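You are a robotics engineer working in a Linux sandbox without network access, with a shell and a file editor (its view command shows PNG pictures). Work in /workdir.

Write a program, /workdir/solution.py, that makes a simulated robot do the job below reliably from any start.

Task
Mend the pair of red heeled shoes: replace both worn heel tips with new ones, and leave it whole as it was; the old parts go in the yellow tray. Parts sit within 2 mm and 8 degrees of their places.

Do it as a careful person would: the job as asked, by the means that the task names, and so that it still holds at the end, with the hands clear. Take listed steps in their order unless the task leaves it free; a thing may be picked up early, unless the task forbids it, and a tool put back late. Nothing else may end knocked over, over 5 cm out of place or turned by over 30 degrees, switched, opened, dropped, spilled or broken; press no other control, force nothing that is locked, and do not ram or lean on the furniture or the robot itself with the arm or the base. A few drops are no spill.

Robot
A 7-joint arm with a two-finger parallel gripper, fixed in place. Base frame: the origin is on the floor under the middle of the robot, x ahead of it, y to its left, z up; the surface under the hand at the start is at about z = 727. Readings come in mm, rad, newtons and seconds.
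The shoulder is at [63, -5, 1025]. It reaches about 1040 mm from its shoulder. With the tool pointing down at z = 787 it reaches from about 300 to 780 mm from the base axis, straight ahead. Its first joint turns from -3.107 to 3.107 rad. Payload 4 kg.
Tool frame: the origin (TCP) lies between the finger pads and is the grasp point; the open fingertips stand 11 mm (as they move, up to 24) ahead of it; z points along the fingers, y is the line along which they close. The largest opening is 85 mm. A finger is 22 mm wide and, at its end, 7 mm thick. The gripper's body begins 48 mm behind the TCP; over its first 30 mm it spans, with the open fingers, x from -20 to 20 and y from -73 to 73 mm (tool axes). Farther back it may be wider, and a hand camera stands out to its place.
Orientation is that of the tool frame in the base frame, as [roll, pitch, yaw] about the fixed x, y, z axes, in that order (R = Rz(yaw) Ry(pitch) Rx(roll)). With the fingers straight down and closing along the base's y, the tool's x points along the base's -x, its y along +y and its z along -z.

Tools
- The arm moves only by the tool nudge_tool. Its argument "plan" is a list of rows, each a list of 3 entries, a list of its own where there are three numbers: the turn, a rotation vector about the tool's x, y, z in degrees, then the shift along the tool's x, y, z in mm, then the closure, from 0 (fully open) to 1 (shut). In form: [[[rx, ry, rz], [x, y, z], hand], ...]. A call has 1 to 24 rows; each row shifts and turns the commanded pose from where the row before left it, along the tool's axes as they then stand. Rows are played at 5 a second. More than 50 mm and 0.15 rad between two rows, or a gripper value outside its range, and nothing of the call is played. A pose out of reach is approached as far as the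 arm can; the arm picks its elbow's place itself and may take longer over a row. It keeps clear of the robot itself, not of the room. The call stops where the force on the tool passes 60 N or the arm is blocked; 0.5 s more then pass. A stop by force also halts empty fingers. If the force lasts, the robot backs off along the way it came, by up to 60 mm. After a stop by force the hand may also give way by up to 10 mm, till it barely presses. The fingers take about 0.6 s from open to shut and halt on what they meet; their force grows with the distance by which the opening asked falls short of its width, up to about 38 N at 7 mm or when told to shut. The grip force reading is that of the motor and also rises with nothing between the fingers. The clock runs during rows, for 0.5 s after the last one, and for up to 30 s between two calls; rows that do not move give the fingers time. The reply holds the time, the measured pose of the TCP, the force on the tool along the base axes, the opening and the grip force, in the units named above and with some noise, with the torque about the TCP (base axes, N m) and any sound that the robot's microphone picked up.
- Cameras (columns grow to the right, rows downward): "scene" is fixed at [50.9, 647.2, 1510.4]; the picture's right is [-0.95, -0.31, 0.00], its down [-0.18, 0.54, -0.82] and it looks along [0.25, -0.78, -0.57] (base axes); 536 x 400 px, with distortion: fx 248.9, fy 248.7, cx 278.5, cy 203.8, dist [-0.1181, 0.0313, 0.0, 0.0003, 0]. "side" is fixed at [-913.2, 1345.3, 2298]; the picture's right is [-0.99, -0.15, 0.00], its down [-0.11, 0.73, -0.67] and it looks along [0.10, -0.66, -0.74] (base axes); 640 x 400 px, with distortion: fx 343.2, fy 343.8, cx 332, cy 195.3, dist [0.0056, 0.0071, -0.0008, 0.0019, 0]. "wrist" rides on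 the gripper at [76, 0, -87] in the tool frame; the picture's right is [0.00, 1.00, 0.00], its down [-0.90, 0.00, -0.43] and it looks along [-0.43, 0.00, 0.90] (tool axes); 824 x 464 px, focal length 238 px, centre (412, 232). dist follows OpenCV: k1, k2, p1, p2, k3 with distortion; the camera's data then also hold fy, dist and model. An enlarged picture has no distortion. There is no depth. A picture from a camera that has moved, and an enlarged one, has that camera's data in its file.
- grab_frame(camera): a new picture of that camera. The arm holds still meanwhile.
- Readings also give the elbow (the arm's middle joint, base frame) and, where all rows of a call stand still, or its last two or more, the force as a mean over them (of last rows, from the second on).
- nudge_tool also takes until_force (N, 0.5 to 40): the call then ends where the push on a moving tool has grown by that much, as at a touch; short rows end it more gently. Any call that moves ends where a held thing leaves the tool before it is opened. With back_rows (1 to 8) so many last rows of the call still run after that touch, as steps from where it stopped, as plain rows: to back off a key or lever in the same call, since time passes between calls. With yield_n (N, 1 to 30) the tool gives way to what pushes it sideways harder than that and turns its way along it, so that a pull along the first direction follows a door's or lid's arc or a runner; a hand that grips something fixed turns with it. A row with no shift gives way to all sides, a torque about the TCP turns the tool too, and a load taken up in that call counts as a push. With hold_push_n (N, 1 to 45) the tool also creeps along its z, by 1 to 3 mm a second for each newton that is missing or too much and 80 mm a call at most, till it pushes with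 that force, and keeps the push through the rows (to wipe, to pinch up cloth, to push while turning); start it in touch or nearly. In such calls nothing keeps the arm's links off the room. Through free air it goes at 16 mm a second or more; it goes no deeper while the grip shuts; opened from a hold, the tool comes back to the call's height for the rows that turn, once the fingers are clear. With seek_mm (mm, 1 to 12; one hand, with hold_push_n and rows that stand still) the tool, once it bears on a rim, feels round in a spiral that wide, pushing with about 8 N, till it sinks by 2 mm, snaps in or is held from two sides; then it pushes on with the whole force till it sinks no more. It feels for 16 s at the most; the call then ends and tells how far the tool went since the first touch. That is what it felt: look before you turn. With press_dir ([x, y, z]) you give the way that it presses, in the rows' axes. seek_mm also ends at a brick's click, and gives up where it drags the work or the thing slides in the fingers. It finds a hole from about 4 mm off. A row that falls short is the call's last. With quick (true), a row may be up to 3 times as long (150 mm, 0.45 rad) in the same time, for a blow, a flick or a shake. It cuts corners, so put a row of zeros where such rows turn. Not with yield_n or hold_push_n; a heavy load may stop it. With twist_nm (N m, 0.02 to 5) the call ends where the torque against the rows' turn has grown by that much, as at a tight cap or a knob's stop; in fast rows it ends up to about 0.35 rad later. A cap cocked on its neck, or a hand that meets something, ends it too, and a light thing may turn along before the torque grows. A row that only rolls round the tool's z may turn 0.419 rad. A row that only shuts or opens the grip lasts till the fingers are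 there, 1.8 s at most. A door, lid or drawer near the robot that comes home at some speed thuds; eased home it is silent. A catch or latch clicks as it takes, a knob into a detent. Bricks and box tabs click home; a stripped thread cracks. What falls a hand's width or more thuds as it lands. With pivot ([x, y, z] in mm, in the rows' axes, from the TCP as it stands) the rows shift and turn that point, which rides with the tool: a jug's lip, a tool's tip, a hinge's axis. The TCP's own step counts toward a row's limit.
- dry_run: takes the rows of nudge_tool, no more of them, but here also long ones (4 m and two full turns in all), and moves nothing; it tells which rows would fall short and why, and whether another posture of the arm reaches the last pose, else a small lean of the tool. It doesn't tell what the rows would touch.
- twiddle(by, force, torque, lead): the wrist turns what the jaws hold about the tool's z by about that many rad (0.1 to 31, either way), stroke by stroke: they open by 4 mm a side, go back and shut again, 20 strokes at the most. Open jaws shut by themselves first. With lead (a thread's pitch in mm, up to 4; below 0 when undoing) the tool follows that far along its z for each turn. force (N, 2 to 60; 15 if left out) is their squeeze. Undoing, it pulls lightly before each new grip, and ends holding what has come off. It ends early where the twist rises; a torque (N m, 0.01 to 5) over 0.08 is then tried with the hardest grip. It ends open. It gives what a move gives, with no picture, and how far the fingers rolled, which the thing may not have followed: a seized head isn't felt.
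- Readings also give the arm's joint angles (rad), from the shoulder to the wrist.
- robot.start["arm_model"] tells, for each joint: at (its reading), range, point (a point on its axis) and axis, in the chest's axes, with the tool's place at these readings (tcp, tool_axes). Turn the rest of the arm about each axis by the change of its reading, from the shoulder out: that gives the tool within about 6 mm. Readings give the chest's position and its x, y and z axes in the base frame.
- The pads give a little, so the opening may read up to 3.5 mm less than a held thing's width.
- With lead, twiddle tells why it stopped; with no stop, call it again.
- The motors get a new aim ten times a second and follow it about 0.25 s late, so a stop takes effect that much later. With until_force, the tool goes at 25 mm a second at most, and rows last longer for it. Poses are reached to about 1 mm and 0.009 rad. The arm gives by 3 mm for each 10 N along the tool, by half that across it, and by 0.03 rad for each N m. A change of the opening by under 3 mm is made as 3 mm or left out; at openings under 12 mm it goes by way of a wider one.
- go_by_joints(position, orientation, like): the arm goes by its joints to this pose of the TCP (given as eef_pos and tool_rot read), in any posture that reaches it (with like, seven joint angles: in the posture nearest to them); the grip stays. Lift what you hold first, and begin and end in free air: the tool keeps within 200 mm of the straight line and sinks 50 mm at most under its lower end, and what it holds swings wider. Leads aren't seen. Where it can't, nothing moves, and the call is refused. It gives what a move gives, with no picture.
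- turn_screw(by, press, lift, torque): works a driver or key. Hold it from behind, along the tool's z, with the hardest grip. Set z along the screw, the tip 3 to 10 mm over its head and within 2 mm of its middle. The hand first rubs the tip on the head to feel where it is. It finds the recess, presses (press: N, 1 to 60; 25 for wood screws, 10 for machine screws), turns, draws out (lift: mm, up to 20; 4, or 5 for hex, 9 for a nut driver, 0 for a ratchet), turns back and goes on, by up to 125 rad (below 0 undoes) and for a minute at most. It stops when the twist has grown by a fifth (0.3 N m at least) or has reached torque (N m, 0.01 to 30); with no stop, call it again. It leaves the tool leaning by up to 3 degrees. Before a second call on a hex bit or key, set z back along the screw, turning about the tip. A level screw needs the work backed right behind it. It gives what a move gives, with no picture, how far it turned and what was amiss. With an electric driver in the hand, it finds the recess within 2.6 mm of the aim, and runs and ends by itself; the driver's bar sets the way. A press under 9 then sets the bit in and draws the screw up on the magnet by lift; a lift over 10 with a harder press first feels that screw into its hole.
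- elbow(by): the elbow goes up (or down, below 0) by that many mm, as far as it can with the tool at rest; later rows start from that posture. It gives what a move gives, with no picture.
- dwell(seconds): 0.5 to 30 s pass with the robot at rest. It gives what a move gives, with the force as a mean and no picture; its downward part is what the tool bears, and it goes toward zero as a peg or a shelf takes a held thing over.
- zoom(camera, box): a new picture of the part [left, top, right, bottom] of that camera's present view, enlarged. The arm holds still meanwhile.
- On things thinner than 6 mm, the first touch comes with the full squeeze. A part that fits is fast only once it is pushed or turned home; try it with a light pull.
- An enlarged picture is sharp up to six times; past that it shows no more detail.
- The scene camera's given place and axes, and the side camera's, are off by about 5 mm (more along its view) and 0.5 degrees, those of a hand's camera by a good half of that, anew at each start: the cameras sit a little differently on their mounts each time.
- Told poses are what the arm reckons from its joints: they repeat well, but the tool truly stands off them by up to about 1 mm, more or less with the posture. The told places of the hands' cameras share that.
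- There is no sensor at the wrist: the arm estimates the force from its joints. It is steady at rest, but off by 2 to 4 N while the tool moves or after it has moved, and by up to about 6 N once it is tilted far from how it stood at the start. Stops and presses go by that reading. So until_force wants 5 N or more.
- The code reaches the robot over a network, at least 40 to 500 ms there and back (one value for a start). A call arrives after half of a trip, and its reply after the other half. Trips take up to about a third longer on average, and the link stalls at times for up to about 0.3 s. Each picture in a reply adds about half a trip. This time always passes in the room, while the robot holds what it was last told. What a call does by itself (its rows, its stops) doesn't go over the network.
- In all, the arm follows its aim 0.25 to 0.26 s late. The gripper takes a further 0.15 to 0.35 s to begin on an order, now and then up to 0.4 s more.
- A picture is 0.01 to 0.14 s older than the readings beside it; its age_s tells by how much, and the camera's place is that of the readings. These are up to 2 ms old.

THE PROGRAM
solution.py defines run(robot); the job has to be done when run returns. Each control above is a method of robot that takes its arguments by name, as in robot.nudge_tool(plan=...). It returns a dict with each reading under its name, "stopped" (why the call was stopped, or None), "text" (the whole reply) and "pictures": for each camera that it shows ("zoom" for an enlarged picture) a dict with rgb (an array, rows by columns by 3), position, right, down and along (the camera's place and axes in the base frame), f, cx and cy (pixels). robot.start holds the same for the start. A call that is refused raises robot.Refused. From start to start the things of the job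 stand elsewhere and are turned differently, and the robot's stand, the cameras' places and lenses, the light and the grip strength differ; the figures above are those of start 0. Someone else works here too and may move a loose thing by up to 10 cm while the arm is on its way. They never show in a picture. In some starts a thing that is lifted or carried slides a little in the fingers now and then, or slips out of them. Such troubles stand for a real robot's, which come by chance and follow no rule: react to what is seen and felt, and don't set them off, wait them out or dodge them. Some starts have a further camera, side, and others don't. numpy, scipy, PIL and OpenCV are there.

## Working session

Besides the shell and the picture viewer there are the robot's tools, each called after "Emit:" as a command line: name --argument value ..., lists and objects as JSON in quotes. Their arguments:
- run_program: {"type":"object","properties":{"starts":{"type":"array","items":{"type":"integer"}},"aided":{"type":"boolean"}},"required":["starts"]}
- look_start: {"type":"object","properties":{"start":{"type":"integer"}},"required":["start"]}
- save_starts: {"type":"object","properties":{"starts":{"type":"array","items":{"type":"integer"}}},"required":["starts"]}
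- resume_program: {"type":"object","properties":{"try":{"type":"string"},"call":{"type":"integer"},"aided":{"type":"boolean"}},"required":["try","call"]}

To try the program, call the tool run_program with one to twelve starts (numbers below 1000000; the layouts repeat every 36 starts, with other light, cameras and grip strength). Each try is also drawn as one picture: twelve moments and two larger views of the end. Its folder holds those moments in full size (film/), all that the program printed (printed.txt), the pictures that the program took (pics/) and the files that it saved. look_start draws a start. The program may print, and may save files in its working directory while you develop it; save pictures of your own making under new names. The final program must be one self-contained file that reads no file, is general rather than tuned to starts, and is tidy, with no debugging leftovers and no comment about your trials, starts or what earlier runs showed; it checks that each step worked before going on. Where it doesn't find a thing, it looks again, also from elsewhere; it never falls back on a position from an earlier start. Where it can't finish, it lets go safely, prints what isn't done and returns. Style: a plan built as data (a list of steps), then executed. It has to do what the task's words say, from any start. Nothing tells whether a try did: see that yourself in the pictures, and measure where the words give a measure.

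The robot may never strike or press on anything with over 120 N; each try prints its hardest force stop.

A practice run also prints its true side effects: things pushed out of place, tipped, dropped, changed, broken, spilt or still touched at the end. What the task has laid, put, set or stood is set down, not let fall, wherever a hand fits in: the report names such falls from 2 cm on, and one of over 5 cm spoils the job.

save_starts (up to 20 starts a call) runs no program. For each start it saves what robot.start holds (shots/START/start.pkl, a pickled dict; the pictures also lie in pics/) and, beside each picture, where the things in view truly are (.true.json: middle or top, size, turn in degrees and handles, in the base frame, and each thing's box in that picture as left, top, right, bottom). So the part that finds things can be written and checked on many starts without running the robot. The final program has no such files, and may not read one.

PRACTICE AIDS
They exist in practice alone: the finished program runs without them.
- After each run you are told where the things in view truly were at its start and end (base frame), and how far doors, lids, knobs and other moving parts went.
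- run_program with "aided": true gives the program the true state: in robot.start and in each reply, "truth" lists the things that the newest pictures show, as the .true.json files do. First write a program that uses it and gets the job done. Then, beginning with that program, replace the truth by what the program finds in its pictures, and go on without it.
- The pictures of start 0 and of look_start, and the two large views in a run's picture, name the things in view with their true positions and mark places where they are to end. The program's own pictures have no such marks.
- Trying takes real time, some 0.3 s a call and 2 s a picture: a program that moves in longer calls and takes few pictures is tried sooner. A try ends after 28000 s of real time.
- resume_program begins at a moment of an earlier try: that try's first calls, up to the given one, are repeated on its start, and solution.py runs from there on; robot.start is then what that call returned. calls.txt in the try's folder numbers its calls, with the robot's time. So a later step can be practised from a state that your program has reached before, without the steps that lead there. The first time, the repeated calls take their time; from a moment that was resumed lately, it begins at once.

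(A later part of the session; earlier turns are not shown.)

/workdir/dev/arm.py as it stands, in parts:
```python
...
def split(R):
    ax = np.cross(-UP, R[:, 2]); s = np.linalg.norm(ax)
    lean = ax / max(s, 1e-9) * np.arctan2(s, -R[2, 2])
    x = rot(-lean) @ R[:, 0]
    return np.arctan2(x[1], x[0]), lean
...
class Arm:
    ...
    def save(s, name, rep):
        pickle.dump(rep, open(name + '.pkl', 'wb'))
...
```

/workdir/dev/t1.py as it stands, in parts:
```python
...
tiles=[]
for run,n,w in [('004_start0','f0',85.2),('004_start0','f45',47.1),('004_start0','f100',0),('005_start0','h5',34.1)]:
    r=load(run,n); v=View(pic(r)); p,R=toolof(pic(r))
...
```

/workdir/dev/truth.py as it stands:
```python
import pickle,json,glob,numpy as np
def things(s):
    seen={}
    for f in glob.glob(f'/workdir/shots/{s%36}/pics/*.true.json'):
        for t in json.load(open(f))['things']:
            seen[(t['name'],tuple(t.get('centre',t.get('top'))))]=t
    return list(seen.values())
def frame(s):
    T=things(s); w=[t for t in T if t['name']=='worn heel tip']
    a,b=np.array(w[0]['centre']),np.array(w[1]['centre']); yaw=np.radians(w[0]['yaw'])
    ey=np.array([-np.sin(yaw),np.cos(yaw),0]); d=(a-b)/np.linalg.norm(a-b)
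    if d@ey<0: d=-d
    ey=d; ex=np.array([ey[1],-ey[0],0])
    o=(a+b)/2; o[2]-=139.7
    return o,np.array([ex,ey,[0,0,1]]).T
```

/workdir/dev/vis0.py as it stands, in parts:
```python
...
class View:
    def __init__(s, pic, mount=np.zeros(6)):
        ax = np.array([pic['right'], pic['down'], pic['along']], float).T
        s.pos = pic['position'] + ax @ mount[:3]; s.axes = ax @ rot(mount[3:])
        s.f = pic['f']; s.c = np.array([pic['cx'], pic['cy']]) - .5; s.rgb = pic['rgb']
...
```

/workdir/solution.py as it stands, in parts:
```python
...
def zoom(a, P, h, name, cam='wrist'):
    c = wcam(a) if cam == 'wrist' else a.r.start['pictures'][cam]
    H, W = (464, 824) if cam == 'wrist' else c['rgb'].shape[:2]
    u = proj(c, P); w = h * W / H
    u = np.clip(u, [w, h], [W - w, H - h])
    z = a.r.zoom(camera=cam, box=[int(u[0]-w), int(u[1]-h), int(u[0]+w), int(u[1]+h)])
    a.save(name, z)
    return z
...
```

View /workdir/v/a.png

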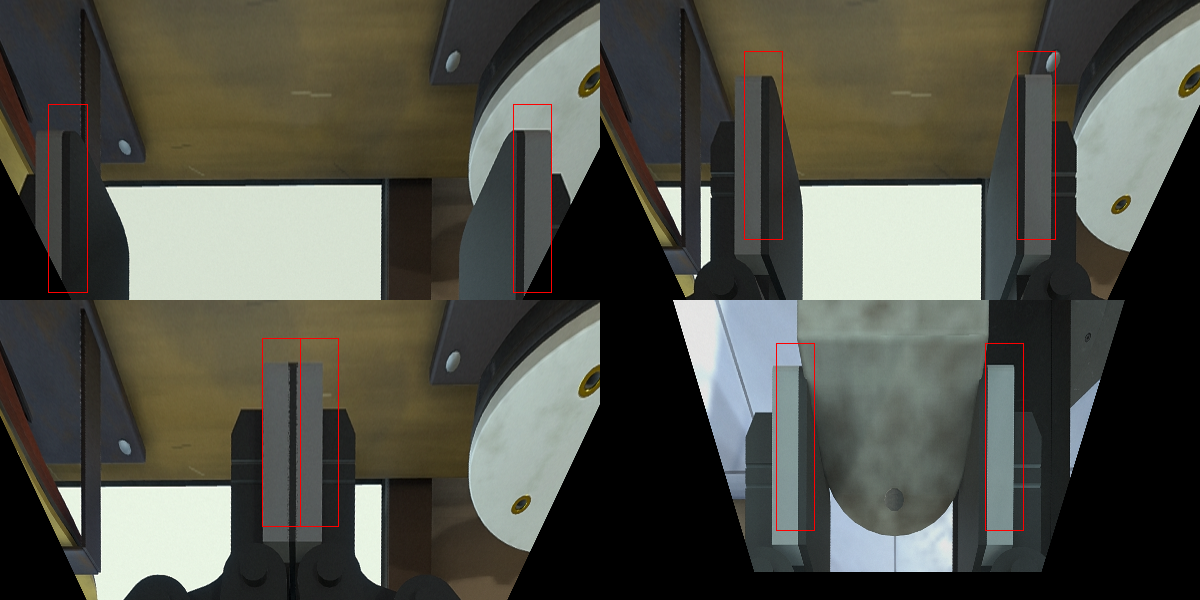

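```bash
mkdir -p /workdir/src; cd /workdir/src; cat > a_head.py <<'EOF'
"""Replace the worn heel tips of a pair of shoes.

Lengths are in mm, angles in rad. A pose is a 4 x 4 matrix. The tip's own frame
lies in the middle of its tread, x toward the straight edge, z away from the pins.
The bench frame lies on the bench top midway between the heels, x toward the toes.
"""
import functools
import itertools

import cv2
import numpy as np
from scipy import ndimage, sparse
from scipy.spatial.transform import Rotation

X, Y, Z = np.eye(3)

# Heel tip: a D-shaped plate with two pins below it and five ribs on its tread.
RADIUS = 17.0
THICK = 9.0
BEVEL = 0.7
PIN_X, PIN_RADIUS, PIN_END = 8.0, 2.2, 20.3
RIB_X, RIB_WIDTH, RIB_HALF = (-8.0, -3.0, 2.0, 7.0, 12.0), 2.0, 12.0
HOLE_RADIUS = 2.9

# Shoe stand.
HEEL_GAP = 104.0
TREAD_HEIGHT = 149.8


class Trouble(Exception):
    """A step cannot be done."""


# ---------------------------------------------------------------- geometry

def unit(v):
    return v / np.maximum(np.linalg.norm(v, axis=-1, keepdims=True), 1e-9)


def wrap(angle):
    return (angle + np.pi) % (2 * np.pi) - np.pi


def rot(vector):
    return Rotation.from_rotvec(vector).as_matrix()


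def rotvec(matrix):
    return Rotation.from_matrix(matrix).as_rotvec()


def pose(place=(0, 0, 0), axes=np.eye(3)):
    result = np.eye(4)
    result[:3, :3], result[:3, 3] = axes, place
    return result


def inverse(frame):
    return pose(-frame[:3, :3].T @ frame[:3, 3], frame[:3, :3].T)


def apply(frame, points):
    return np.asarray(points, float) @ frame[:3, :3].T + frame[:3, 3]


def shifted(frame, by):
    return pose(frame[:3, 3] + by, frame[:3, :3])


def heading(frame):
    return np.arctan2(frame[1, 0], frame[0, 0])


def apart(a, b):
    """Distance and angle between two poses."""
    return np.linalg.norm(a[:3, 3] - b[:3, 3]), np.linalg.norm(rotvec(a[:3, :3].T @ b[:3, :3]))


def finger_reach(width):
    """How far the fingertips stand ahead of the TCP at this opening."""
    return np.sqrt(57.5 ** 2 - (width / 2 - 5.7) ** 2) - 33.0


EOF
cat > b_vision.py <<'EOF'
# ---------------------------------------------------------------- pictures

class View:
    """A picture with its camera's pose; mount corrects the told pose."""

    def __init__(self, picture, mount=np.eye(4)):
        axes = np.array([picture["right"], picture["down"], picture["along"]], float).T
        self.frame = pose(picture["position"], rot(rotvec(axes))) @ mount
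        self.eye = self.frame[:3, 3]
        self.f = picture["f"]
        self.centre = np.array([picture["cx"], picture["cy"]]) - 0.5
        self.rgb = np.ascontiguousarray(picture["rgb"])
        self.size = np.array(self.rgb.shape[1::-1])

    @functools.cached_property
    def tone(self):
        """Log colours, in which dark and bright things show alike contrast."""
        return np.log(cv2.GaussianBlur(self.rgb.astype(np.float32), (0, 0), 1.0) + 12)

    def project(self, points):
        local = (points - self.eye) @ self.frame[:3, :3]
        return self.centre + self.f * local[..., :2] / np.maximum(local[..., 2:], 1e-3)

    def scale(self, point):
        """Pixels per mm at this point."""
        return self.f / max((point - self.eye) @ self.frame[:3, 2], 1e-3)

    def inside(self, pixels, margin=0):
        return ((pixels >= margin) & (pixels <= self.size - 1 - margin)).all(-1)

    def read(self, image, pixels):
        grid = np.clip(pixels, -1e4, 1e4).astype(np.float32)
        return cv2.remap(image, grid, None, cv2.INTER_LINEAR, borderMode=cv2.BORDER_REPLICATE)

    def patch(self, points, spacing):
        """Log colours on a grid of points that lie so many mm apart, and where it is in view."""
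        pixels = self.project(points)
        middle = points[points.shape[0] // 2, points.shape[1] // 2]
        blur = 0.35 * spacing * min(self.scale(middle), 20)
        image = np.log(cv2.GaussianBlur(self.rgb.astype(np.float32), (0, 0), max(blur, 0.5)) + 12)
        return self.read(image, pixels), self.inside(pixels)


def plane_grid(frame, xs, ys):
    gx, gy = np.meshgrid(xs, ys, indexing="ij")
    return apply(frame, np.stack([gx, gy, 0 * gx], -1))


def peaks(score, size, count):
    """Indices of the highest local maxima."""
    found = np.argwhere(score == ndimage.maximum_filter(score, size))
    return found[np.argsort(-score[tuple(found.T)])[:count]]


# ---------------------------------------------------------------- edge models
# A model maps the eye's place (in the thing's frame) to rows of edge samples:
# point, tangent, polarity (1: brighter on the left, seen from outside; 0: either)
# and the part that the sample belongs to.

OUTLINE, CREASE, MARK, PIN = range(4)


def edge_rows(points, tangents, polarity, part):
    rows = np.empty((len(points), 8))
    rows[:, :3], rows[:, 3:6], rows[:, 6], rows[:, 7] = points, tangents, polarity, part
    return rows


def segment(a, b, count, polarity=0, part=MARK):
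    a, b = np.array(a, float), np.array(b, float)
    return edge_rows(a + np.outer((np.arange(count) + 0.5) / count, b - a), unit(b - a), polarity, part)


def circle(centre, radius, count, polarity):
    angle = np.arange(count) * 2 * np.pi / count
    out = np.stack([np.cos(angle), np.sin(angle), 0 * angle], -1)
    return edge_rows(centre + radius * out, np.cross(Z, out), polarity, MARK)


def d_outline(radius):
    """Points round the D, anticlockwise, with their outward normals."""
    angle = np.linspace(np.pi / 2, 3 * np.pi / 2, 26)
    arc = np.stack([np.cos(angle), np.sin(angle), 0 * angle], -1)
    side = np.linspace(2, radius - 1.5, 7)[:, None] * X
    front = np.linspace(1.5 - radius, radius - 1.5, 16)[:, None] * Y
    points = np.vstack([radius * arc, side - radius * Y, front + radius * X, side[::-1] + radius * Y])
    return points, np.vstack([arc, [-Y] * 7, [X] * 16, [Y] * 7])


RIM, RIM_OUT = d_outline(RADIUS - BEVEL)
RIBS = np.vstack([segment((x + s * RIB_WIDTH / 2, -s * RIB_HALF, 0), (x + s * RIB_WIDTH / 2, s * RIB_HALF, 0), 6, 1)
                  for x in RIB_X for s in (1, -1)]
                 + [segment((x + s * 0.1, s * RIB_HALF, 0), (x - s * 0.1, s * RIB_HALF, 0), 1, 1)
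                    for x in RIB_X for s in (1, -1)])


def over_plate(points, margin=0.0):
    x, y = points[..., 0], points[..., 1]
    return (np.hypot(np.minimum(x, 0), y) < RADIUS + margin) & (x < RADIUS + margin)


def plate_edges(eye):
    """The plate's silhouette, and the creases between faces that are both in sight."""
    rows = []
    tangent = np.cross(Z, RIM_OUT)
    for height, normal in ((-BEVEL, Z), (BEVEL - THICK, -Z)):
        points = RIM + height * Z
        sight = unit(eye - points)
        face, wall = sight @ normal > 0, (sight * RIM_OUT).sum(1) > 0
        graze = unit(np.cross(tangent, sight))
        graze *= np.sign((graze * (RIM_OUT + normal)).sum(1))[:, None]
        crease = face & wall
        points = points + BEVEL * np.where(crease[:, None], unit(RIM_OUT + normal), graze)
        rows.append(edge_rows(points, tangent, 0, np.where(crease, CREASE, OUTLINE))[face | wall])
    sight = unit(eye)
    across = unit(np.cross(Z, sight))
    count = int(round(4 * np.hypot(*sight[:2])))
    for out in (across, -across):
        corner = (RADIUS - BEVEL) * (out if out[0] < 0 else X + np.sign(out[1]) * Y) + BEVEL * out
        rows.append(segment(corner - Z, corner - (THICK - 1) * Z, count, 0, OUTLINE))
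    return np.vstack(rows)


def pin_edges(eye):
    """Those flanks of the pins that the plate does not hide."""
    sight = unit(eye)
    across = unit(np.cross(Z, sight)) * PIN_RADIUS
    count = int(round(4 * np.hypot(*sight[:2])))
    rows = np.vstack([segment(x * X + s * across - (THICK + 1) * Z, x * X + s * across - (PIN_END - 2) * Z, count, 0, PIN)
                      for x in (-PIN_X, PIN_X) for s in (-1, 1)])
    if eye[2] > -THICK:
        sight = eye - rows[:, :3]
        rows = rows[~over_plate(rows[:, :3] + sight * (-THICK - rows[:, 2:3]) / sight[:, 2:], 1.0)]
    return rows


def worn_tip_edges(eye):
    return np.vstack([plate_edges(eye), pin_edges(eye)])


def new_tip_edges(eye):
    ribs = RIBS if unit(eye)[2] > 0.3 else RIBS[:0]
    return np.vstack([worn_tip_edges(eye), ribs])


def bare_heel_edges(eye):
    """The heel's face, in the frame of the tip that belongs on it."""
    rows = plate_edges(eye + THICK * Z)
    rows = np.vstack([rows[rows[:, 2] > -2]] + [circle(x * X, HOLE_RADIUS, 24, -1) for x in (-PIN_X, PIN_X)])
    rows[:, 2] -= THICK
    return rows


def pad_edges(width):
    """The pale flanks of both finger pads, in the tool's frame."""
    low, high = finger_reach(width) - 37.5, finger_reach(width) - 4
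    rows = []
    for side in (-1, 1):
        near, far = sorted(side * (width / 2 + np.array([1.55, 6.75])))
        rows += [segment((11, far, low + 1), (11, far, high), 14, 1),
                 segment((11, near, high), (11, near, low + 1), 14, 1),
                 segment((11, near + 0.8, low), (11, far - 0.8, low), 8, 1)]
    return np.vstack(rows)


# ---------------------------------------------------------------- model fitting

def edge_probe(view, frame, rows, reach):
    """Look across each model edge, up to reach mm, for the nearest strong edge in the picture.

    Returns the points, their normals in the picture, and the offsets (mm) and strengths found.
    """
    points = apply(frame, rows[:, :3])
    scale = view.scale(points.mean(0))
    pixels = view.project(points)
    along = unit(view.project(points + 0.1 * rows[:, 3:6] @ frame[:3, :3].T) - pixels)
    left = np.stack([along[:, 1], -along[:, 0]], -1)
    pitch = max(reach * scale / 12, 0.7)
    count = int(np.ceil(reach * scale / pitch)) + 1
    steps = np.arange(-count, count + 1) * pitch
    line = pixels[:, None] + steps[:, None] * left[:, None]
    profile = sum(view.read(view.tone, line + k * 0.4 * scale * along[:, None]) for k in (-1, 0, 1)) / 3
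    slope = ndimage.gaussian_filter1d(profile, max(0.12 * scale / pitch, 0.6), axis=1, order=1) * scale / pitch
    signed = np.maximum(slope.mean(2) * rows[:, 6:7], 0)
    strength = np.where(rows[:, 6:7] != 0, signed, np.sqrt((slope ** 2).mean(2)))
    before, here, after = strength[:, :-2], strength[:, 1:-1], strength[:, 2:]
    merit = np.where((here > before) & (here >= after), here / (here + 0.25), 0)
    best = np.argmax(merit * np.exp(-(steps[1:-1] / scale / reach) ** 2), 1)
    before, here, after, merit = (a[np.arange(len(rows)), best] for a in (before, here, after, merit))
    fine = np.clip(0.5 * (before - after) / np.minimum(before - 2 * here + after, -1e-6), -0.5, 0.5)
    return points, left * (1 / scale), (steps[1:-1][best] + fine * pitch) / scale, merit * view.inside(pixels, 2)


def nudged(frame, step):
    """The frame shifted by step[:3] and turned about its origin by step[3:], in base axes."""
    return pose(frame[:3, 3] + step[:3], rot(step[3:]) @ frame[:3, :3])


def fit(views, model, frame, slack, reaches):
    """Refine a pose so that the model's edges meet those in the pictures.

    slack: how far the first guess may be off, as three shifts and three turns in
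    base axes, or as a matrix whose rows are the restraints.
    """
    guess = frame
    restraint = np.diag(1 / np.array(slack, float)) if np.ndim(slack) == 1 else slack
    for reach in reaches:
        slopes, offsets, weights = [], [], []
        for view in views:
            rows = model(apply(inverse(frame), view.eye))
            points, normal, offset, merit = edge_probe(view, frame, rows, reach)
            pixels = view.project(points)
            shift = np.stack([((view.project(points + 0.01 * axis) - pixels) * normal).sum(1) * 100
                              for axis in (X, Y, Z)], -1)
            slopes.append(np.hstack([shift, np.cross(points - frame[:3, 3], shift)]))
            offsets.append(offset)
            weights.append(merit * np.where(rows[:, 7] == CREASE, 0.3, 1))
        slopes, offsets, weights = np.vstack(slopes), np.hstack(offsets), np.hstack(weights)
        gone = np.hstack([frame[:3, 3] - guess[:3, 3], rotvec(frame[:3, :3] @ guess[:3, :3].T)])
        step = np.zeros(6)
        for width in (1.0, 0.5, 0.3):
            spread = max(width * reach, 0.15)
            weight = weights / (1 + ((offsets - slopes @ step) / spread) ** 2) ** 2 / max(0.5 * reach, 0.4) ** 2
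            step = np.linalg.solve(slopes.T @ (slopes * weight[:, None]) + restraint.T @ restraint,
                                   slopes.T @ (weight * offsets) - restraint.T @ restraint @ gone)
        frame = nudged(frame, step)
    return frame


def agreement(view, model, frame, parts=(OUTLINE, MARK, PIN)):
    """How well the picture bears out the model's edges, from 0 to 1."""
    rows = model(apply(inverse(frame), view.eye))
    rows = rows[np.isin(rows[:, 7], parts)]
    if not len(rows):
        return 0.0
    _, _, offset, merit = edge_probe(view, frame, rows, 1.0)
    return float(np.mean(np.minimum(merit * 2.5, 1) * np.exp(-(offset / 0.45) ** 2)))


EOF
cd ../dev; cat > common.py <<'EOF'
import pickle, glob, sys, os, time, json
from PIL import Image
src=''.join(open(f).read() for f in sorted(glob.glob('/workdir/src/[a-z]_*.py')))
open('/workdir/dev/_all.py','w').write(src)
exec(compile(src,'/workdir/dev/_all.py','exec'))
np.set_printoptions(precision=2, suppress=True, linewidth=200)
def load(run,n): return pickle.load(open(f'/workdir/runs/{run}/{n}.pkl','rb'))
def pic(r):
    p=r['pictures']; return p.get('zoom') or p.get('wrist')
CAM=pose([75.98,-.87,-86.15],rot(rotvec(np.array([[0,1,0],[-.9026,0,-.4304],[-.4304,0,.9026]]).T)))
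def draw(view,model,frame,im=None,col=None):
    im=view.rgb.copy() if im is None else im
    rows=model(apply(inverse(frame),view.eye))
    for u,r in zip(view.project(apply(frame,rows[:,:3])),rows):
        if np.abs(u).max()<5000: cv2.circle(im,(int(u[0]*16),int(u[1]*16)),16,col or [(255,0,0),(0,255,255),(255,255,0),(0,255,0)][int(r[7])],-1,cv2.LINE_AA,4)
    return im
def show(ims,nc,name='a',k=1):
    h=max(i.shape[0] for i in ims); w=max(i.shape[1] for i in ims)
    M=np.zeros((h*((len(ims)+nc-1)//nc),w*nc,3),np.uint8)
    for i,im in enumerate(ims): M[(i//nc)*h:(i//nc)*h+im.shape[0],(i%nc)*w:(i%nc)*w+im.shape[1]]=im
    if k!=1: M=cv2.resize(M,None,fx=k,fy=k,interpolation=cv2.INTER_AREA)
    Image.fromarray(M).save(f'/workdir/v/{name}.png')
def fmt(T): return f'{T[:3,3]} rpy {Rotation.from_matrix(T[:3,:3]).as_euler("xyz",degrees=True)}'
EOF
cat > t2.py <<'EOF'
from common import *
ims=[]
for run,n,w in [('004_start0','f0',85.2),('004_start0','f30',60.1),('004_start0','f45',47.1),('004_start0','f55',38.1),('004_start0','f60',34.1),('005_start0','h1',51.1),('005_start0','h5',34.1)]:
    v=View(pic(load(run,n))); T0=v.frame@inverse(CAM)
    m=lambda e:pad_edges(w)
    T=T0@pose([0,-1.4,-3])
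    T=fit([v],m,T,[5,5,5,.002,.002,.002],[1.5,1,1,.6,.5,.5])
    print(n,fmt(inverse(T0)@T),agreement(v,m,T))
    _,_,off,mer=edge_probe(v,T,m(0),.6); print('   ',np.array([np.median(o) for o in np.split(off,[14,28,36,50,64])]))
    if n=='f45': M=inverse(CAM)@inverse(inverse(T0)@T)@CAM
print(M); np.save('mount0.npy',M)
# worn tip and heel from several sides
for n in ['a0','a1','a2','a3','h1','h8']:
    v=View(pic(load('005_start0',n)),M)
    T=fit([v],plate_edges,pose([485,190,876.7],rot(Z*.05)),[5,5,5,.002,.002,.1],[2,1.5,1,1,.6,.5,.5]); print(n,fmt(T),agreement(v,plate_edges,T))
    if n=='a3': ims.append(draw(v,plate_edges,T))
vs=[View(pic(load('005_start0',n)),M) for n in ['a0','a1','a2','a3']]
T=fit(vs,plate_edges,pose([485,190,876.7],rot(Z*.05)),[5,5,5,.002,.002,.1],[2,1.5,1,1,.6,.5,.5]); print('all',fmt(T))
for n in ['h4','h6']:
    v=View(pic(load('005_start0',n)),M)
    T=fit([v],bare_heel_edges,pose([485,190,876.7],rot(Z*.05)),[5,5,5,.002,.002,.1],[2,1.5,1,1,.6,.5,.5]); print(n,fmt(T),agreement(v,bare_heel_edges,T))
ims.append(draw(v,bare_heel_edges,T))
vs=[View(pic(load('003_start0',n)),M) for n in ['z3','z6']]
T=fit(vs,plate_edges,pose([481,397,747.3],rot(Z*np.radians(-137))),[5,5,5,.05,.05,.1],[3,2,1.5,1,1,.6,.5,.5]); print('new',fmt(T))
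ims.append(draw(vs[1],new_tip_edges,T))
g=plane_grid(T,np.arange(-20,20,.1),np.arange(-20,20,.1)); im=vs[0].read(vs[0].rgb,vs[0].project(g)); L=im.mean(2)
def cross(p):
    d=np.abs(np.gradient(ndimage.gaussian_filter1d(p,1.5))); i=np.where((d==ndimage.maximum_filter1d(d,9))&(d>d.max()*.1))[0]; return i*.1-20
print(cross(L[:,150:250].mean(1)), cross(L[215:225].mean(0)))
vs=[View(pic(load('003_start0',n)),M) for n in ['z4','z7']]
for sg in (1,-1):
    R=rot(Z*np.radians(-11))@rot(X*sg*np.radians(35))
    T=fit(vs,plate_edges,pose(np.array([561,347,736])+R@Z*10,R),[5,5,5,.1,.1,.1],[3,2,1.5,1,1,.6,.5,.5]); a=agreement(vs[1],plate_edges,T); print('tilted',fmt(T),a)
    if a>.5: ims.append(draw(vs[1],new_tip_edges,T))
show(ims,2)
EOF
python3 t2.py
```

```text
f0 [ 2.85 -1.42 -3.  ] rpy [-0.01  0.   -0.  ] 0.5324919647228028
    [ 0.03  0.05  0.68 -0.01  0.01 -0.34]
f30 [ 2.92 -1.46 -6.1 ] rpy [-0.02  0.    0.01] 0.9573775513859175
    [ 0.05  0.04  0.01  0.04  0.04 -0.02]
f45 [ 2.92 -1.47 -6.1 ] rpy [-0.02  0.    0.  ] 0.9872310994211048
    [ 0.04  0.04  0.01  0.01  0.04 -0.01]
f55 [ 2.94 -1.48 -6.1 ] rpy [-0.01  0.    0.  ] 0.9687878708965868
    [ 0.04  0.03  0.    0.01  0.05 -0.01]
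f60 [ 2.93 -1.49 -6.1 ] rpy [-0.01  0.   -0.  ] 0.9633949417655532
    [ 0.04  0.03 -0.01  0.01  0.05  0.  ]
h1 [ 1.28 -0.69 -4.42] rpy [-0.02  0.    0.  ] 0.788602489009681
    [-0.   -0.3  -0.   -0.04 -0.01 -0.  ]
h5 [ 0.96 -1.52 -3.85] rpy [-0.02  0.    0.  ] 0.9487413899090098
    [-0.02 -0.02  0.   -0.03 -0.02 -0.  ]
[[ 1.    0.   -0.    1.49]
 [-0.    1.    0.    0.01]
 [ 0.   -0.    1.    6.76]
 [ 0.    0.    0.    1.  ]]
a0 [484.89 189.16 875.25] rpy [-0.   -0.    3.15] 0.9353249472250098
a1 [485.1  190.26 876.55] rpy [-0.    0.    3.52] 0.8910599673190582
a2 [483.99 189.58 875.49] rpy [ 0.   -0.    3.08] 0.9306715753903471
a3 [485.34 190.62 876.63] rpy [-0.01  0.    3.28] 0.858215604598025
h1 [483.8  189.72 875.02] rpy [-0.   -0.    3.12] 0.8453759226376384
h8 [484.52 189.67 875.72] rpy [ 0.   -0.    3.06] 0.8735608605702523
all [485.18 189.33 875.94] rpy [-0.01 -0.    3.2 ]
h4 [484.69 189.83 874.99] rpy [ 0.   -0.    3.34] 0.7832398263551137
h6 [484.36 190.18 875.93] rpy [-0.   -0.    3.13] 0.6987024300710423
new [480.21 396.69 746.  ] rpy [  -0.34   -0.18 -136.09]
[-16.6  -8.2  -6.3  -3.2  -1.3   1.8   3.7   6.9   8.7  11.9  13.8  16.8  19. ] [-17.1 -12.1  12.1  16.3  16.9]
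tilted [560.92 341.39 742.26] rpy [ 34.59  -0.62 -10.67] 0.24803061405793136
tilted [561.78 353.16 743.08] rpy [-35.18   0.35  -9.85] 0.9318142962215183
```

```bash
cd /workdir/src; sed -i 's/^RIB_X, RIB_WIDTH, RIB_HALF = .*/RIB_X, RIB_WIDTH, RIB_HALF = (-7.25, -2.25, 2.75, 7.75, 12.75), 1.95, 12.1/' a_head.py
cat > c_find.py <<'EOF'
# ---------------------------------------------------------------- finding things

def blob_score(image, spacing, inner, outer, spare):
    """By how much a disc outshines its surround, leaving out the spare worst of 12 directions."""
    core = cv2.GaussianBlur(image, (0, 0), 0.5 * inner / spacing)
    soft = cv2.GaussianBlur(image, (0, 0), 3 / spacing)
    ring = [ndimage.shift(soft, np.round(outer / spacing * np.array([np.cos(a), np.sin(a)])), order=0, mode="nearest")
            for a in np.arange(12) * np.pi / 6]
    return core - np.sort(ring, 0)[11 - spare]


def heel_pair_guesses(view, count):
    """Places of pairs of pale spots that lie as far apart as the heels, best first."""
    xs, ys = np.arange(0, 860, 2.0), np.arange(-800, 800, 2.0)
    grid = plane_grid(pose((0, 0, BENCH_HEIGHT + TREAD_HEIGHT)), xs, ys)
    pixels = view.project(grid)
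    tone = view.read(view.tone, pixels)
    score = blob_score(1.5 * tone[..., 2] - 0.5 * tone[..., 0], 2.0, 13, 25, 1) * view.inside(pixels, 3)
    spots = [(score[i, j], grid[i, j]) for i, j in peaks(score, 13, 40) if score[i, j] > 0.1]
    pairs = [(min(a, b) - abs(np.linalg.norm(p - q) - HEEL_GAP) / 50, p, q)
             for (a, p), (b, q) in itertools.combinations(spots, 2) if abs(np.linalg.norm(p - q) - HEEL_GAP) < 14]
    return [pair[1:] for pair in sorted(pairs, key=lambda pair: -pair[0])[:count]]


EOF
sed -i 's/^HEEL_GAP = 104.0/BENCH_HEIGHT = 730.0  # rough; the true height is measured\nHEEL_GAP = 104.0/' a_head.py
cd ../dev; cat > t3.py <<'EOF'
from common import *
from truth import things, frame
for s in range(36):
    d=pickle.load(open(f'../shots/{s}/start.pkl','rb')); o,R=frame(s)
    t=time.time(); G=heel_pair_guesses(View(d['pictures']['wrist']),6)
    print(s,[round(np.linalg.norm(((p+q)/2-o)[:2])) for p,q in G],end=' | ')
print(time.time()-t)
EOF
python3 t3.py
```

```text
0 [1, 26, 312, 392, 465, 330] | 1 [52, 4, 48, 47, 51, 161] | 2 [3, 102, 49, 122] | 3 [50, 4, 51, 51, 49, 497] | 4 [409, 356, 333, 458, 367, 400] | 5 [5, 250, 98, 295, 328, 112] | 6 [106, 323, 78, 419, 405, 346] | 7 [6, 29, 27, 289, 447, 435] | 8 [51, 5, 46, 47, 50, 54] | 9 [45, 6, 55, 519, 67, 52] | 10 [3, 115, 87, 37, 415, 258] | 11 [34, 101, 474, 412, 193, 65] | 12 [7, 106, 53, 162, 101, 82] | 13 [9, 20] | 14 [98, 88, 5, 42, 99, 109] | 15 [54, 48, 5, 46, 55, 462] | 16 [7, 64, 91, 104, 147, 38] | 17 [4, 18, 229, 99, 79, 143] | 18 [24, 59, 281, 332, 201, 142] | 19 [44, 47, 9, 45, 390, 213] | 20 [376, 502, 428, 371, 478, 98] | 21 [45, 4, 48, 64, 54, 55] | 22 [5, 25, 263, 321] | 23 [6, 94, 93, 127, 139, 55] | 24 [11, 61, 82, 239, 308, 56] | 25 [63, 6, 408, 87, 427, 79] | 26 [6, 63,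 162, 101, 118, 109] | 27 [13, 65, 368, 110, 72, 117] | 28 [6, 22, 94, 141, 119, 171] | 29 [54, 52, 1, 89, 175, 44] | 30 [4, 216, 93, 167, 42] | 31 [5, 90, 110, 78, 24] | 32 [9, 41, 49, 66, 443, 70] | 33 [266, 104, 268, 240, 59, 386] | 34 [18, 23, 49, 565, 246, 310] | 35 [7, 88, 82, 109, 109, 81] | 0.07513976097106934
```

```bash
cd /workdir/src; cat >> b_vision.py <<'EOF'
def scan(view, model, frame, shifts, tolerance=0.6):
    """The best of many shifts of a pose, and how strong the edges under the model are there."""
    rows = model(apply(inverse(frame), view.eye))
    rows = rows[rows[:, 7] != CREASE]
    points = apply(frame, rows[:, :3])
    scale = view.scale(points.mean(0))
    along = unit(view.project(points + 0.1 * rows[:, 3:6] @ frame[:3, :3].T) - view.project(points))
    across = tolerance * scale * np.stack([along[:, 1], -along[:, 0]], -1)
    soft = cv2.GaussianBlur(view.tone, (0, 0), 0.5 * tolerance * scale)
    pixels = view.project(points + shifts[:, None])
    step = view.read(soft, pixels + across) - view.read(soft, pixels - across)
    step = np.where(rows[:, 6] != 0, step.mean(2) * rows[:, 6], np.sqrt((step ** 2).mean(2)))
    score = (step / (np.abs(step) + 0.12) * view.inside(pixels)).mean(1)
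    return score.max(), shifted(frame, shifts[np.argmax(score)])


def lattice(axes, spans, step):
    """Shifts that fill a box along the given axes (rows)."""
    return np.array(list(itertools.product(*[np.arange(-s, s + 0.01, step) for s in spans]))) @ np.array(axes)


def frame_along(z_axis):
    x_axis = unit(np.cross(Y if abs(z_axis[1]) < 0.9 else X, z_axis))
    return np.array([x_axis, np.cross(z_axis, x_axis), z_axis]).T


class Sketches:
    """A tip's edge directions as seen from every side, for finding it in any posture."""

    HALF, PLAY = 27, 12
    MIDDLE = -THICK / 2 * Z

    def __init__(self, model, sides=170, spins=32):
        self.model, self.axes = model, []
        side = 2 * self.HALF + 1
        cells, values = [], []
        for k in range(sides):
            height, angle = 1 - (2 * k + 1) / sides, k * np.pi * (3 - np.sqrt(5))
            toward = np.append(np.sqrt(1 - height ** 2) * np.array([np.cos(angle), np.sin(angle)]), height)
            rows = model(self.MIDDLE + 250 * toward)
            weight = np.array([1, 0.3, 0.7, 0.7])[rows[:, 7].astype(int)]
            weight /= np.sqrt(100 * weight.sum())
            for spin in np.arange(spins) * 2 * np.pi / spins:
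                axes = rot(spin * Z) @ frame_along(toward).T
                points, tangents = (rows[:, :3] - self.MIDDLE) @ axes.T, rows[:, 3:6] @ axes.T
                spot = np.round(points[:, :2] * 250 / (250 - points[:, 2:])).astype(int) + self.HALF
                cell = 2 * (spot[:, 0] * side + spot[:, 1])
                twice = 2 * np.arctan2(tangents[:, 1], tangents[:, 0])
                cells.append(np.hstack([cell, cell + 1]))
                values.append(np.hstack([-weight * np.cos(twice), -weight * np.sin(twice)]))
                self.axes.append(axes)
        self.axes = np.array(self.axes)
        starts = np.cumsum([0] + [len(c) for c in cells])
        self.bank = sparse.csr_matrix((np.hstack(values).astype(np.float32), np.hstack(cells), starts),
                                      (len(cells), 2 * side * side))

    def guesses(self, view, near, most_tilt, count):
        """The likeliest poses of a tip about this point, its tread within most_tilt of level."""
        facing = pose(near, frame_along(unit(view.eye - near)))
        span = np.arange(-self.HALF - self.PLAY, self.HALF + self.PLAY + 0.1, 0.5)
        tone, _ = view.patch(plane_grid(facing, span, span), 0.5)
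        dx, dy = (ndimage.gaussian_filter(tone, (0.8, 0.8, 0), order) * 2 for order in ((1, 0, 0), (0, 1, 0)))
        field = np.stack([(dx * dx - dy * dy).mean(2), 2 * (dx * dy).mean(2)], -1)
        field /= (dx * dx + dy * dy).mean(2)[..., None] + 0.07 ** 2
        field = cv2.GaussianBlur(field, (0, 0), 1.3)[::2, ::2]
        side = 2 * self.HALF + 1
        offsets = [(i, j) for i in range(0, 2 * self.PLAY + 1) for j in range(i % 2, 2 * self.PLAY + 1, 2)]
        windows = np.stack([field[i:i + side, j:j + side].ravel() for i, j in offsets], 1)
        axes = facing[:3, :3] @ self.axes
        allowed = np.flatnonzero(axes[:, 2, 2] >= np.cos(most_tilt) - 1e-6)
        score = self.bank[allowed] @ windows
        found = []
        for k in np.argsort(-score.max(1))[:40 * count]:
            middle = apply(facing, np.append(np.array(offsets[score[k].argmax()]) - self.PLAY, 0))
            guess = pose(middle - axes[allowed[k]] @ self.MIDDLE, axes[allowed[k]])
            if not any(gap < 3 and turn < 0.33 for gap, turn in (apart(guess, other) for other in found)):
                found.append(guess)
            if len(found) == count:
                break
        return found


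EOF
python3 - <<'EOF'
s=open('c_find.py').read()
i=s.index('def heel_pair_guesses')
s=s[:i]+'''def bench_guesses(view, count):
    """Bench frames that fit two pale spots with dark between them and tan soles ahead, best first."""
    grid = plane_grid(pose((0, 0, BENCH_HEIGHT + TREAD_HEIGHT)), np.arange(0, 860, 2.0), np.arange(-800, 800, 2.0))
    pixels = view.project(grid)
    tone = view.read(view.tone, pixels)
    score = blob_score(1.5 * tone[..., 2] - 0.5 * tone[..., 0], 2.0, 13, 25, 1) * view.inside(pixels, 3)
    spots = [(score[i, j], grid[i, j]) for i, j in peaks(score, 13, 60) if score[i, j] > 0.1]
    ranked = []
    for (a, right), (b, left) in itertools.permutations(spots, 2):
        misfit = abs(np.linalg.norm(left - right) - HEEL_GAP)
        if misfit < 14:
            across = unit(left - right)
            treads = pose((left + right) / 2, np.array([np.cross(across, Z), across, Z]).T)
            probes = plane_grid(shifted(treads, -8 * Z), (0, 90, 105, 120), (-HEEL_GAP / 2, 0, HEEL_GAP / 2))
            colour = view.read(view.tone, view.project(probes))
            soles, tips = colour[1:, ::2].mean(0), colour[0, ::2].mean(0)
            tan = np.minimum(soles[:, 0] - soles[:, 2] - tips[0] + tips[2], soles[:, 0] - colour[0, 1, 0]).min()
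            ranked.append((min(a, b, 0.7) + min(tan, 0.6) - misfit / 50, shifted(treads, -TREAD_HEIGHT * Z)))
    return [frame for _, frame in sorted(ranked, key=lambda entry: -entry[0])[:count]]


def seat_of(bench, side):
    """The pose of a tip that sits on the left (1) or right (-1) heel."""
    return bench @ pose((0, side * HEEL_GAP / 2, TREAD_HEIGHT))


def find_upright(view, model, guess, play, turn):
    """Fit a level thing that lies within play mm and turn rad of the guess."""
    shifts = lattice((X, Y), (play, play), 1.0)
    _, best = max((scan(view, model, guess @ pose(axes=rot(angle * Z)), shifts, 0.8)
                   for angle in np.arange(-turn, turn + 0.01, 0.08)), key=lambda result: result[0])
    return fit([view], model, best, (5, 5, 8, 0.001, 0.001, 0.2), (2.5, 2, 1.5, 1, 0.7, 0.5))


'''
open('c_find.py','w').write(s)
EOF
cat > e_robot.py <<'EOF'
# ---------------------------------------------------------------- the robot

DOWN = np.diag([1.0, -1.0, -1.0])


def hand_axes(yaw, lean=(0, 0, 0)):
    """Tool axes: fingers down, camera toward yaw, then leaned by a level rotation vector."""
    return rot(np.array(lean, float)) @ rot(yaw * Z) @ DOWN


def yaw_and_lean(tool):
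    axis = np.cross(-Z, tool[:3, 2])
    lean = unit(axis) * np.arctan2(np.linalg.norm(axis), -tool[2, 2])
    return heading(rot(-lean) @ tool[:3, :3]), lean


def blend(a, b, share):
    return pose(a[:3, 3] + share * (b[:3, 3] - a[:3, 3]), a[:3, :3] @ rot(share * rotvec(a[:3, :3].T @ b[:3, :3])))


class Arm:
    """Moves the tool to poses in the base frame and keeps the latest readings."""

    def __init__(self, robot):
        self.robot = robot
        self.closure = 0.0
        self.sounds = []
        self.note(robot.start)
        self.aim = self.tool
        joints = np.array(robot.start["arm_model"]["point"]) + robot.start["chest position"]
        self.shoulder = np.append(joints[0, :2], joints[1, 2])
        self.wrist_length = np.linalg.norm(joints[5] - self.tool[:3, 3])
        self.length = np.linalg.norm(joints[3] - joints[1]) + np.linalg.norm(joints[5] - joints[3])

    def note(self, reply):
        self.tool = pose(reply["eef_pos"], Rotation.from_euler("xyz", reply["tool_rot"]).as_matrix())
        self.force = np.array(reply["contact_force"], float)
        self.width = reply["grip_width"]
        self.last_joint = reply["joint angles"][6]
        self.stopped = reply["stopped"]
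        self.sounds += [line for line in reply["text"].splitlines() if line.startswith("heard")]

    def to_wrist(self, tool):
        return tool[:3, 3] - self.wrist_length * tool[:3, 2] - self.shoulder

    def bearing(self, tool):
        return np.arctan2(*self.to_wrist(tool)[1::-1])

    def twist(self, tool):
        """The last joint's angle at this pose, roughly, with the elbow up."""
        return wrap(yaw_and_lean(tool)[0] - self.bearing(tool))

    def spare_reach(self, tool):
        return self.length - 15 - np.linalg.norm(self.to_wrist(tool))

    def within_reach(self, tool):
        """The pose, with the hand leaned back toward the shoulder as far as the reach requires."""
        axis = unit(np.cross(self.to_wrist(tool), Z))
        for angle in np.arange(0, 0.8, 0.03):
            leaned = pose(tool[:3, 3], rot(angle * axis) @ tool[:3, :3])
            if self.spare_reach(leaned) > 10:
                break
        return leaned

    def play(self, poses, touching=False, **options):
        """Run through the poses; returns whether nothing stopped the arm."""
        for first in range(0, len(poses), 24):
            rows = []
            for goal in poses[first:first + 24]:
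                step = inverse(self.aim) @ goal
                rows.append([np.degrees(rotvec(step[:3, :3])).tolist(), step[:3, 3].tolist(), self.closure])
                self.aim = goal
            self.note(self.robot.nudge_tool(plan=rows, **options))
            gap, turn = apart(self.aim, self.tool)
            if self.stopped:
                self.aim = self.tool
                return False
            if not touching:
                self.aim = self.tool if gap > 2.5 or turn > 0.02 else blend(self.aim, self.tool, 0.4)
        return True

    def line(self, goal, step=25.0, **options):
        gap, turn = apart(self.aim, goal)
        count = int(max(gap / step, turn / 0.1)) + 1
        return self.play([blend(self.aim, goal, (k + 1) / count) for k in range(count)], **options)

    def swing(self, goal, step=35.0):
        """Go to a pose in free air, turning the way round that the last joint allows."""
        for _ in range(4):
            start = self.aim
            (yaw, lean), (goal_yaw, goal_lean) = yaw_and_lean(start), yaw_and_lean(goal)
            turn = wrap(goal_yaw - yaw)
            ends_at = self.last_joint + wrap(self.twist(start) - self.last_joint) + turn
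            ends_at -= wrap(self.bearing(goal) - self.bearing(start))
            if abs(ends_at) > np.pi and abs(turn) > 0.1:
                turn -= 2 * np.pi * np.sign(ends_at)
            way = goal[:3, 3] - start[:3, 3]
            count = int(max(np.linalg.norm(way) / step, (abs(turn) + np.linalg.norm(goal_lean - lean)) / 0.13)) + 1
            self.play([pose(start[:3, 3] + t * way, hand_axes(yaw + t * turn, lean + t * (goal_lean - lean)))
                       for t in np.arange(1, count + 1) / count])
            gap, turn = apart(self.tool, goal)
            if self.stopped or (gap < 3 and turn < 0.025):
                break
        return not self.stopped and gap < 3 and turn < 0.025

    def fingers(self, width, **options):
        """Set the opening; 0 squeezes with full force."""
        self.closure = float(np.clip(1 - width / 85.3, 0, 1))
        self.play([self.aim] * 3, **options)


class Eye:
    """The hand camera, with its mount measured against the finger pads."""

    def __init__(self, robot, arm):
        self.robot, self.arm = robot, arm
        self.wide = View(robot.start["pictures"]["wrist"])
        self.in_tool = inverse(arm.tool) @ self.wide.frame
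        self.mount = np.eye(4)

    def whole(self):
        return View(self.robot.grab_frame(camera="wrist")["pictures"]["wrist"], self.mount)

    def close_up(self, points, margin):
        """An enlarged picture that shows these points with a margin (mm) round them."""
        points = np.atleast_2d(points)
        self.wide.frame = self.arm.tool @ self.in_tool @ self.mount
        self.wide.eye = self.wide.frame[:3, 3]
        pixels, size = self.wide.project(points), self.wide.size
        border = 1.15 * margin * self.wide.scale(points.mean(0))
        low, high = pixels.min(0) - border, pixels.max(0) + border
        half = size / 2 * np.clip(((high - low) / size).max(), 1 / 6, 0.95)
        middle = np.clip((low + high) / 2, half, size - half)
        box = [int(round(v)) for v in np.hstack([middle - half, middle + half])]
        return View(self.robot.zoom(camera="wrist", box=box)["pictures"]["zoom"], self.mount)

    def calibrate(self):
        """Measure the mount, with empty fingers; returns whether the pads were found."""
        tool, width = self.arm.tool, self.arm.width

        def model(_):
            return pad_edges(width)

        view = self.close_up(apply(tool, model(None)[:, :3]), 10)
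        _, seen = scan(view, model, tool, lattice(view.frame[:3, :3].T, (7, 7, 14), 1.0))
        seen = fit([view], model, seen, (5, 5, 5, 0.002, 0.002, 0.002), (1.5, 1.2, 1, 0.7, 0.5, 0.5))
        if agreement(view, model, seen) < 0.6:
            return False
        self.mount = self.mount @ inverse(view.frame) @ tool @ inverse(seen) @ view.frame
        return True


EOF
cd /workdir; cat > dev/collect1.py <<'EOF'
def run(robot):
    import pickle
    np.set_printoptions(precision=2, suppress=True, linewidth=200)
    arm = Arm(robot); eye = Eye(robot, arm); D = {}
    def keep(n, v): D[n] = (v.frame, v.f, v.centre, cv2.imencode('.png', v.rgb)[1]); return v
    arm.closure = 1 - 56 / 85.3
    bench = None
    for az in (0.15, 0.8, -0.6):
        out = rot(az * Z) @ X
        print('swing', arm.swing(pose(arm.shoulder * (1, 1, 0) + 330 * out + 1100 * Z, hand_axes(az, np.cross(out, Z) * .4))))
        print('cal', eye.calibrate(), eye.mount[:3, 3], np.degrees(rotvec(eye.mount[:3, :3])))
        v = keep(f's{az}', eye.whole())
        for g in bench_guesses(v, 3):
            z = eye.close_up([seat_of(g, s)[:3, 3] for s in (1, -1)], 32)
            T = [find_upright(z, plate_edges, seat_of(g, s), 8, .16) for s in (1, -1)]
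            A = [agreement(z, plate_edges, t) for t in T]
            print('guess', g[:3, 3], [t[:3, 3] for t in T], A)
            if min(A) > .55:
                d = T[0][:3, 3] - T[1][:3, 3]
                bench = pose((T[0][:3, 3] + T[1][:3, 3]) / 2 - TREAD_HEIGHT * Z, rot(Z * np.arctan2(-d[0], d[1]))); break
        if bench is not None: break
    yaw = heading(bench)
    for s in (1, -1):
        arm.swing(arm.within_reach(pose(apply(bench, (-40, s * 52, 215)), hand_axes(yaw))))
        for q in (1, -1):
            z = keep(f'h{s}{q}', eye.close_up(seat_of(bench, q)[:3, 3], 30))
            t = find_upright(z, plate_edges, seat_of(bench, q), 5, .08); print('worn', s, q, t[:3, 3], np.degrees(heading(t)), agreement(z, plate_edges, t))
    truth = {}
    for k, (at, box) in enumerate([((-140, 0, 250), ((-115, -140), (-20, 140))), ((-20, 210, 250), ((-115, 90), (40, 350))), ((50, 200, 250), ((30, 90), (205, 350)))]):
        print(arm.swing(arm.within_reach(pose(apply(bench, at), hand_axes(yaw)))), arm.last_joint)
        keep(f'W{k}', eye.whole())
        keep(f'v{k}', eye.close_up(apply(bench, [box[0] + (15,), box[1] + (15,)]), 5))
    for t in robot.start['truth']:
        if t['name'] == 'black heel tip': truth[tuple(t['centre'])] = t
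    for k, c in enumerate(truth):
        for j, dy in enumerate((-40, 70)):
            arm.swing(arm.within_reach(pose(np.array(c) + bench[:3, :3] @ (-70, dy, 205), hand_axes(yaw))))
            keep(f't{k}{j}', eye.close_up(np.array(c, float), 40))
    D['bench'] = bench; D['truth'] = list(truth.values()); D['mount'] = eye.mount
    pickle.dump(D, open('data.pkl', 'wb'))
EOF
cat src/[a-e]_*.py dev/collect1.py > solution.py; python3 -c "import solution"; cd dev; sed -i 's/heel_pair_guesses/bench_guesses/; s/((p+q)\/2-o)\[:2\])) for p,q in G/(g[:3,3]-o)[:2])) for g in G[:3]/' t3.py; python3 t3.py
```

```text
0 [1, 1, 26] | 1 [4, 47, 52] | 2 [3, 3, 102] | 3 [51, 49, 49] | 4 [72, 66, 351] | 5 [5, 5, 98] | 6 [78, 38, 78] | 7 [6, 6, 27] | 8 [5, 5, 47] | 9 [6, 6, 55] | 10 [3, 3, 37] | 11 [412, 101, 101] | 12 [101, 131, 162] | 13 [9, 9, 20] | 14 [5, 88, 5] | 15 [5, 46, 55] | 16 [91, 64, 91] | 17 [4, 4, 18] | 18 [24, 59, 101] | 19 [9, 9, 45] | 20 [502, 98, 377] | 21 [4, 54, 55] | 22 [5, 5, 25] | 23 [6, 6, 93] | 24 [11, 11, 82] | 25 [6, 87, 87] | 26 [6, 101, 6] | 27 [13, 13, 72] | 28 [6, 6, 94] | 29 [1, 89, 54] | 30 [4, 4, 42] | 31 [5, 5, 90] | 32 [49, 41, 41] | 33 [104, 104, 266] | 34 [18, 49, 402] | 35 [7, 7, 82] | 0.07679462432861328
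```

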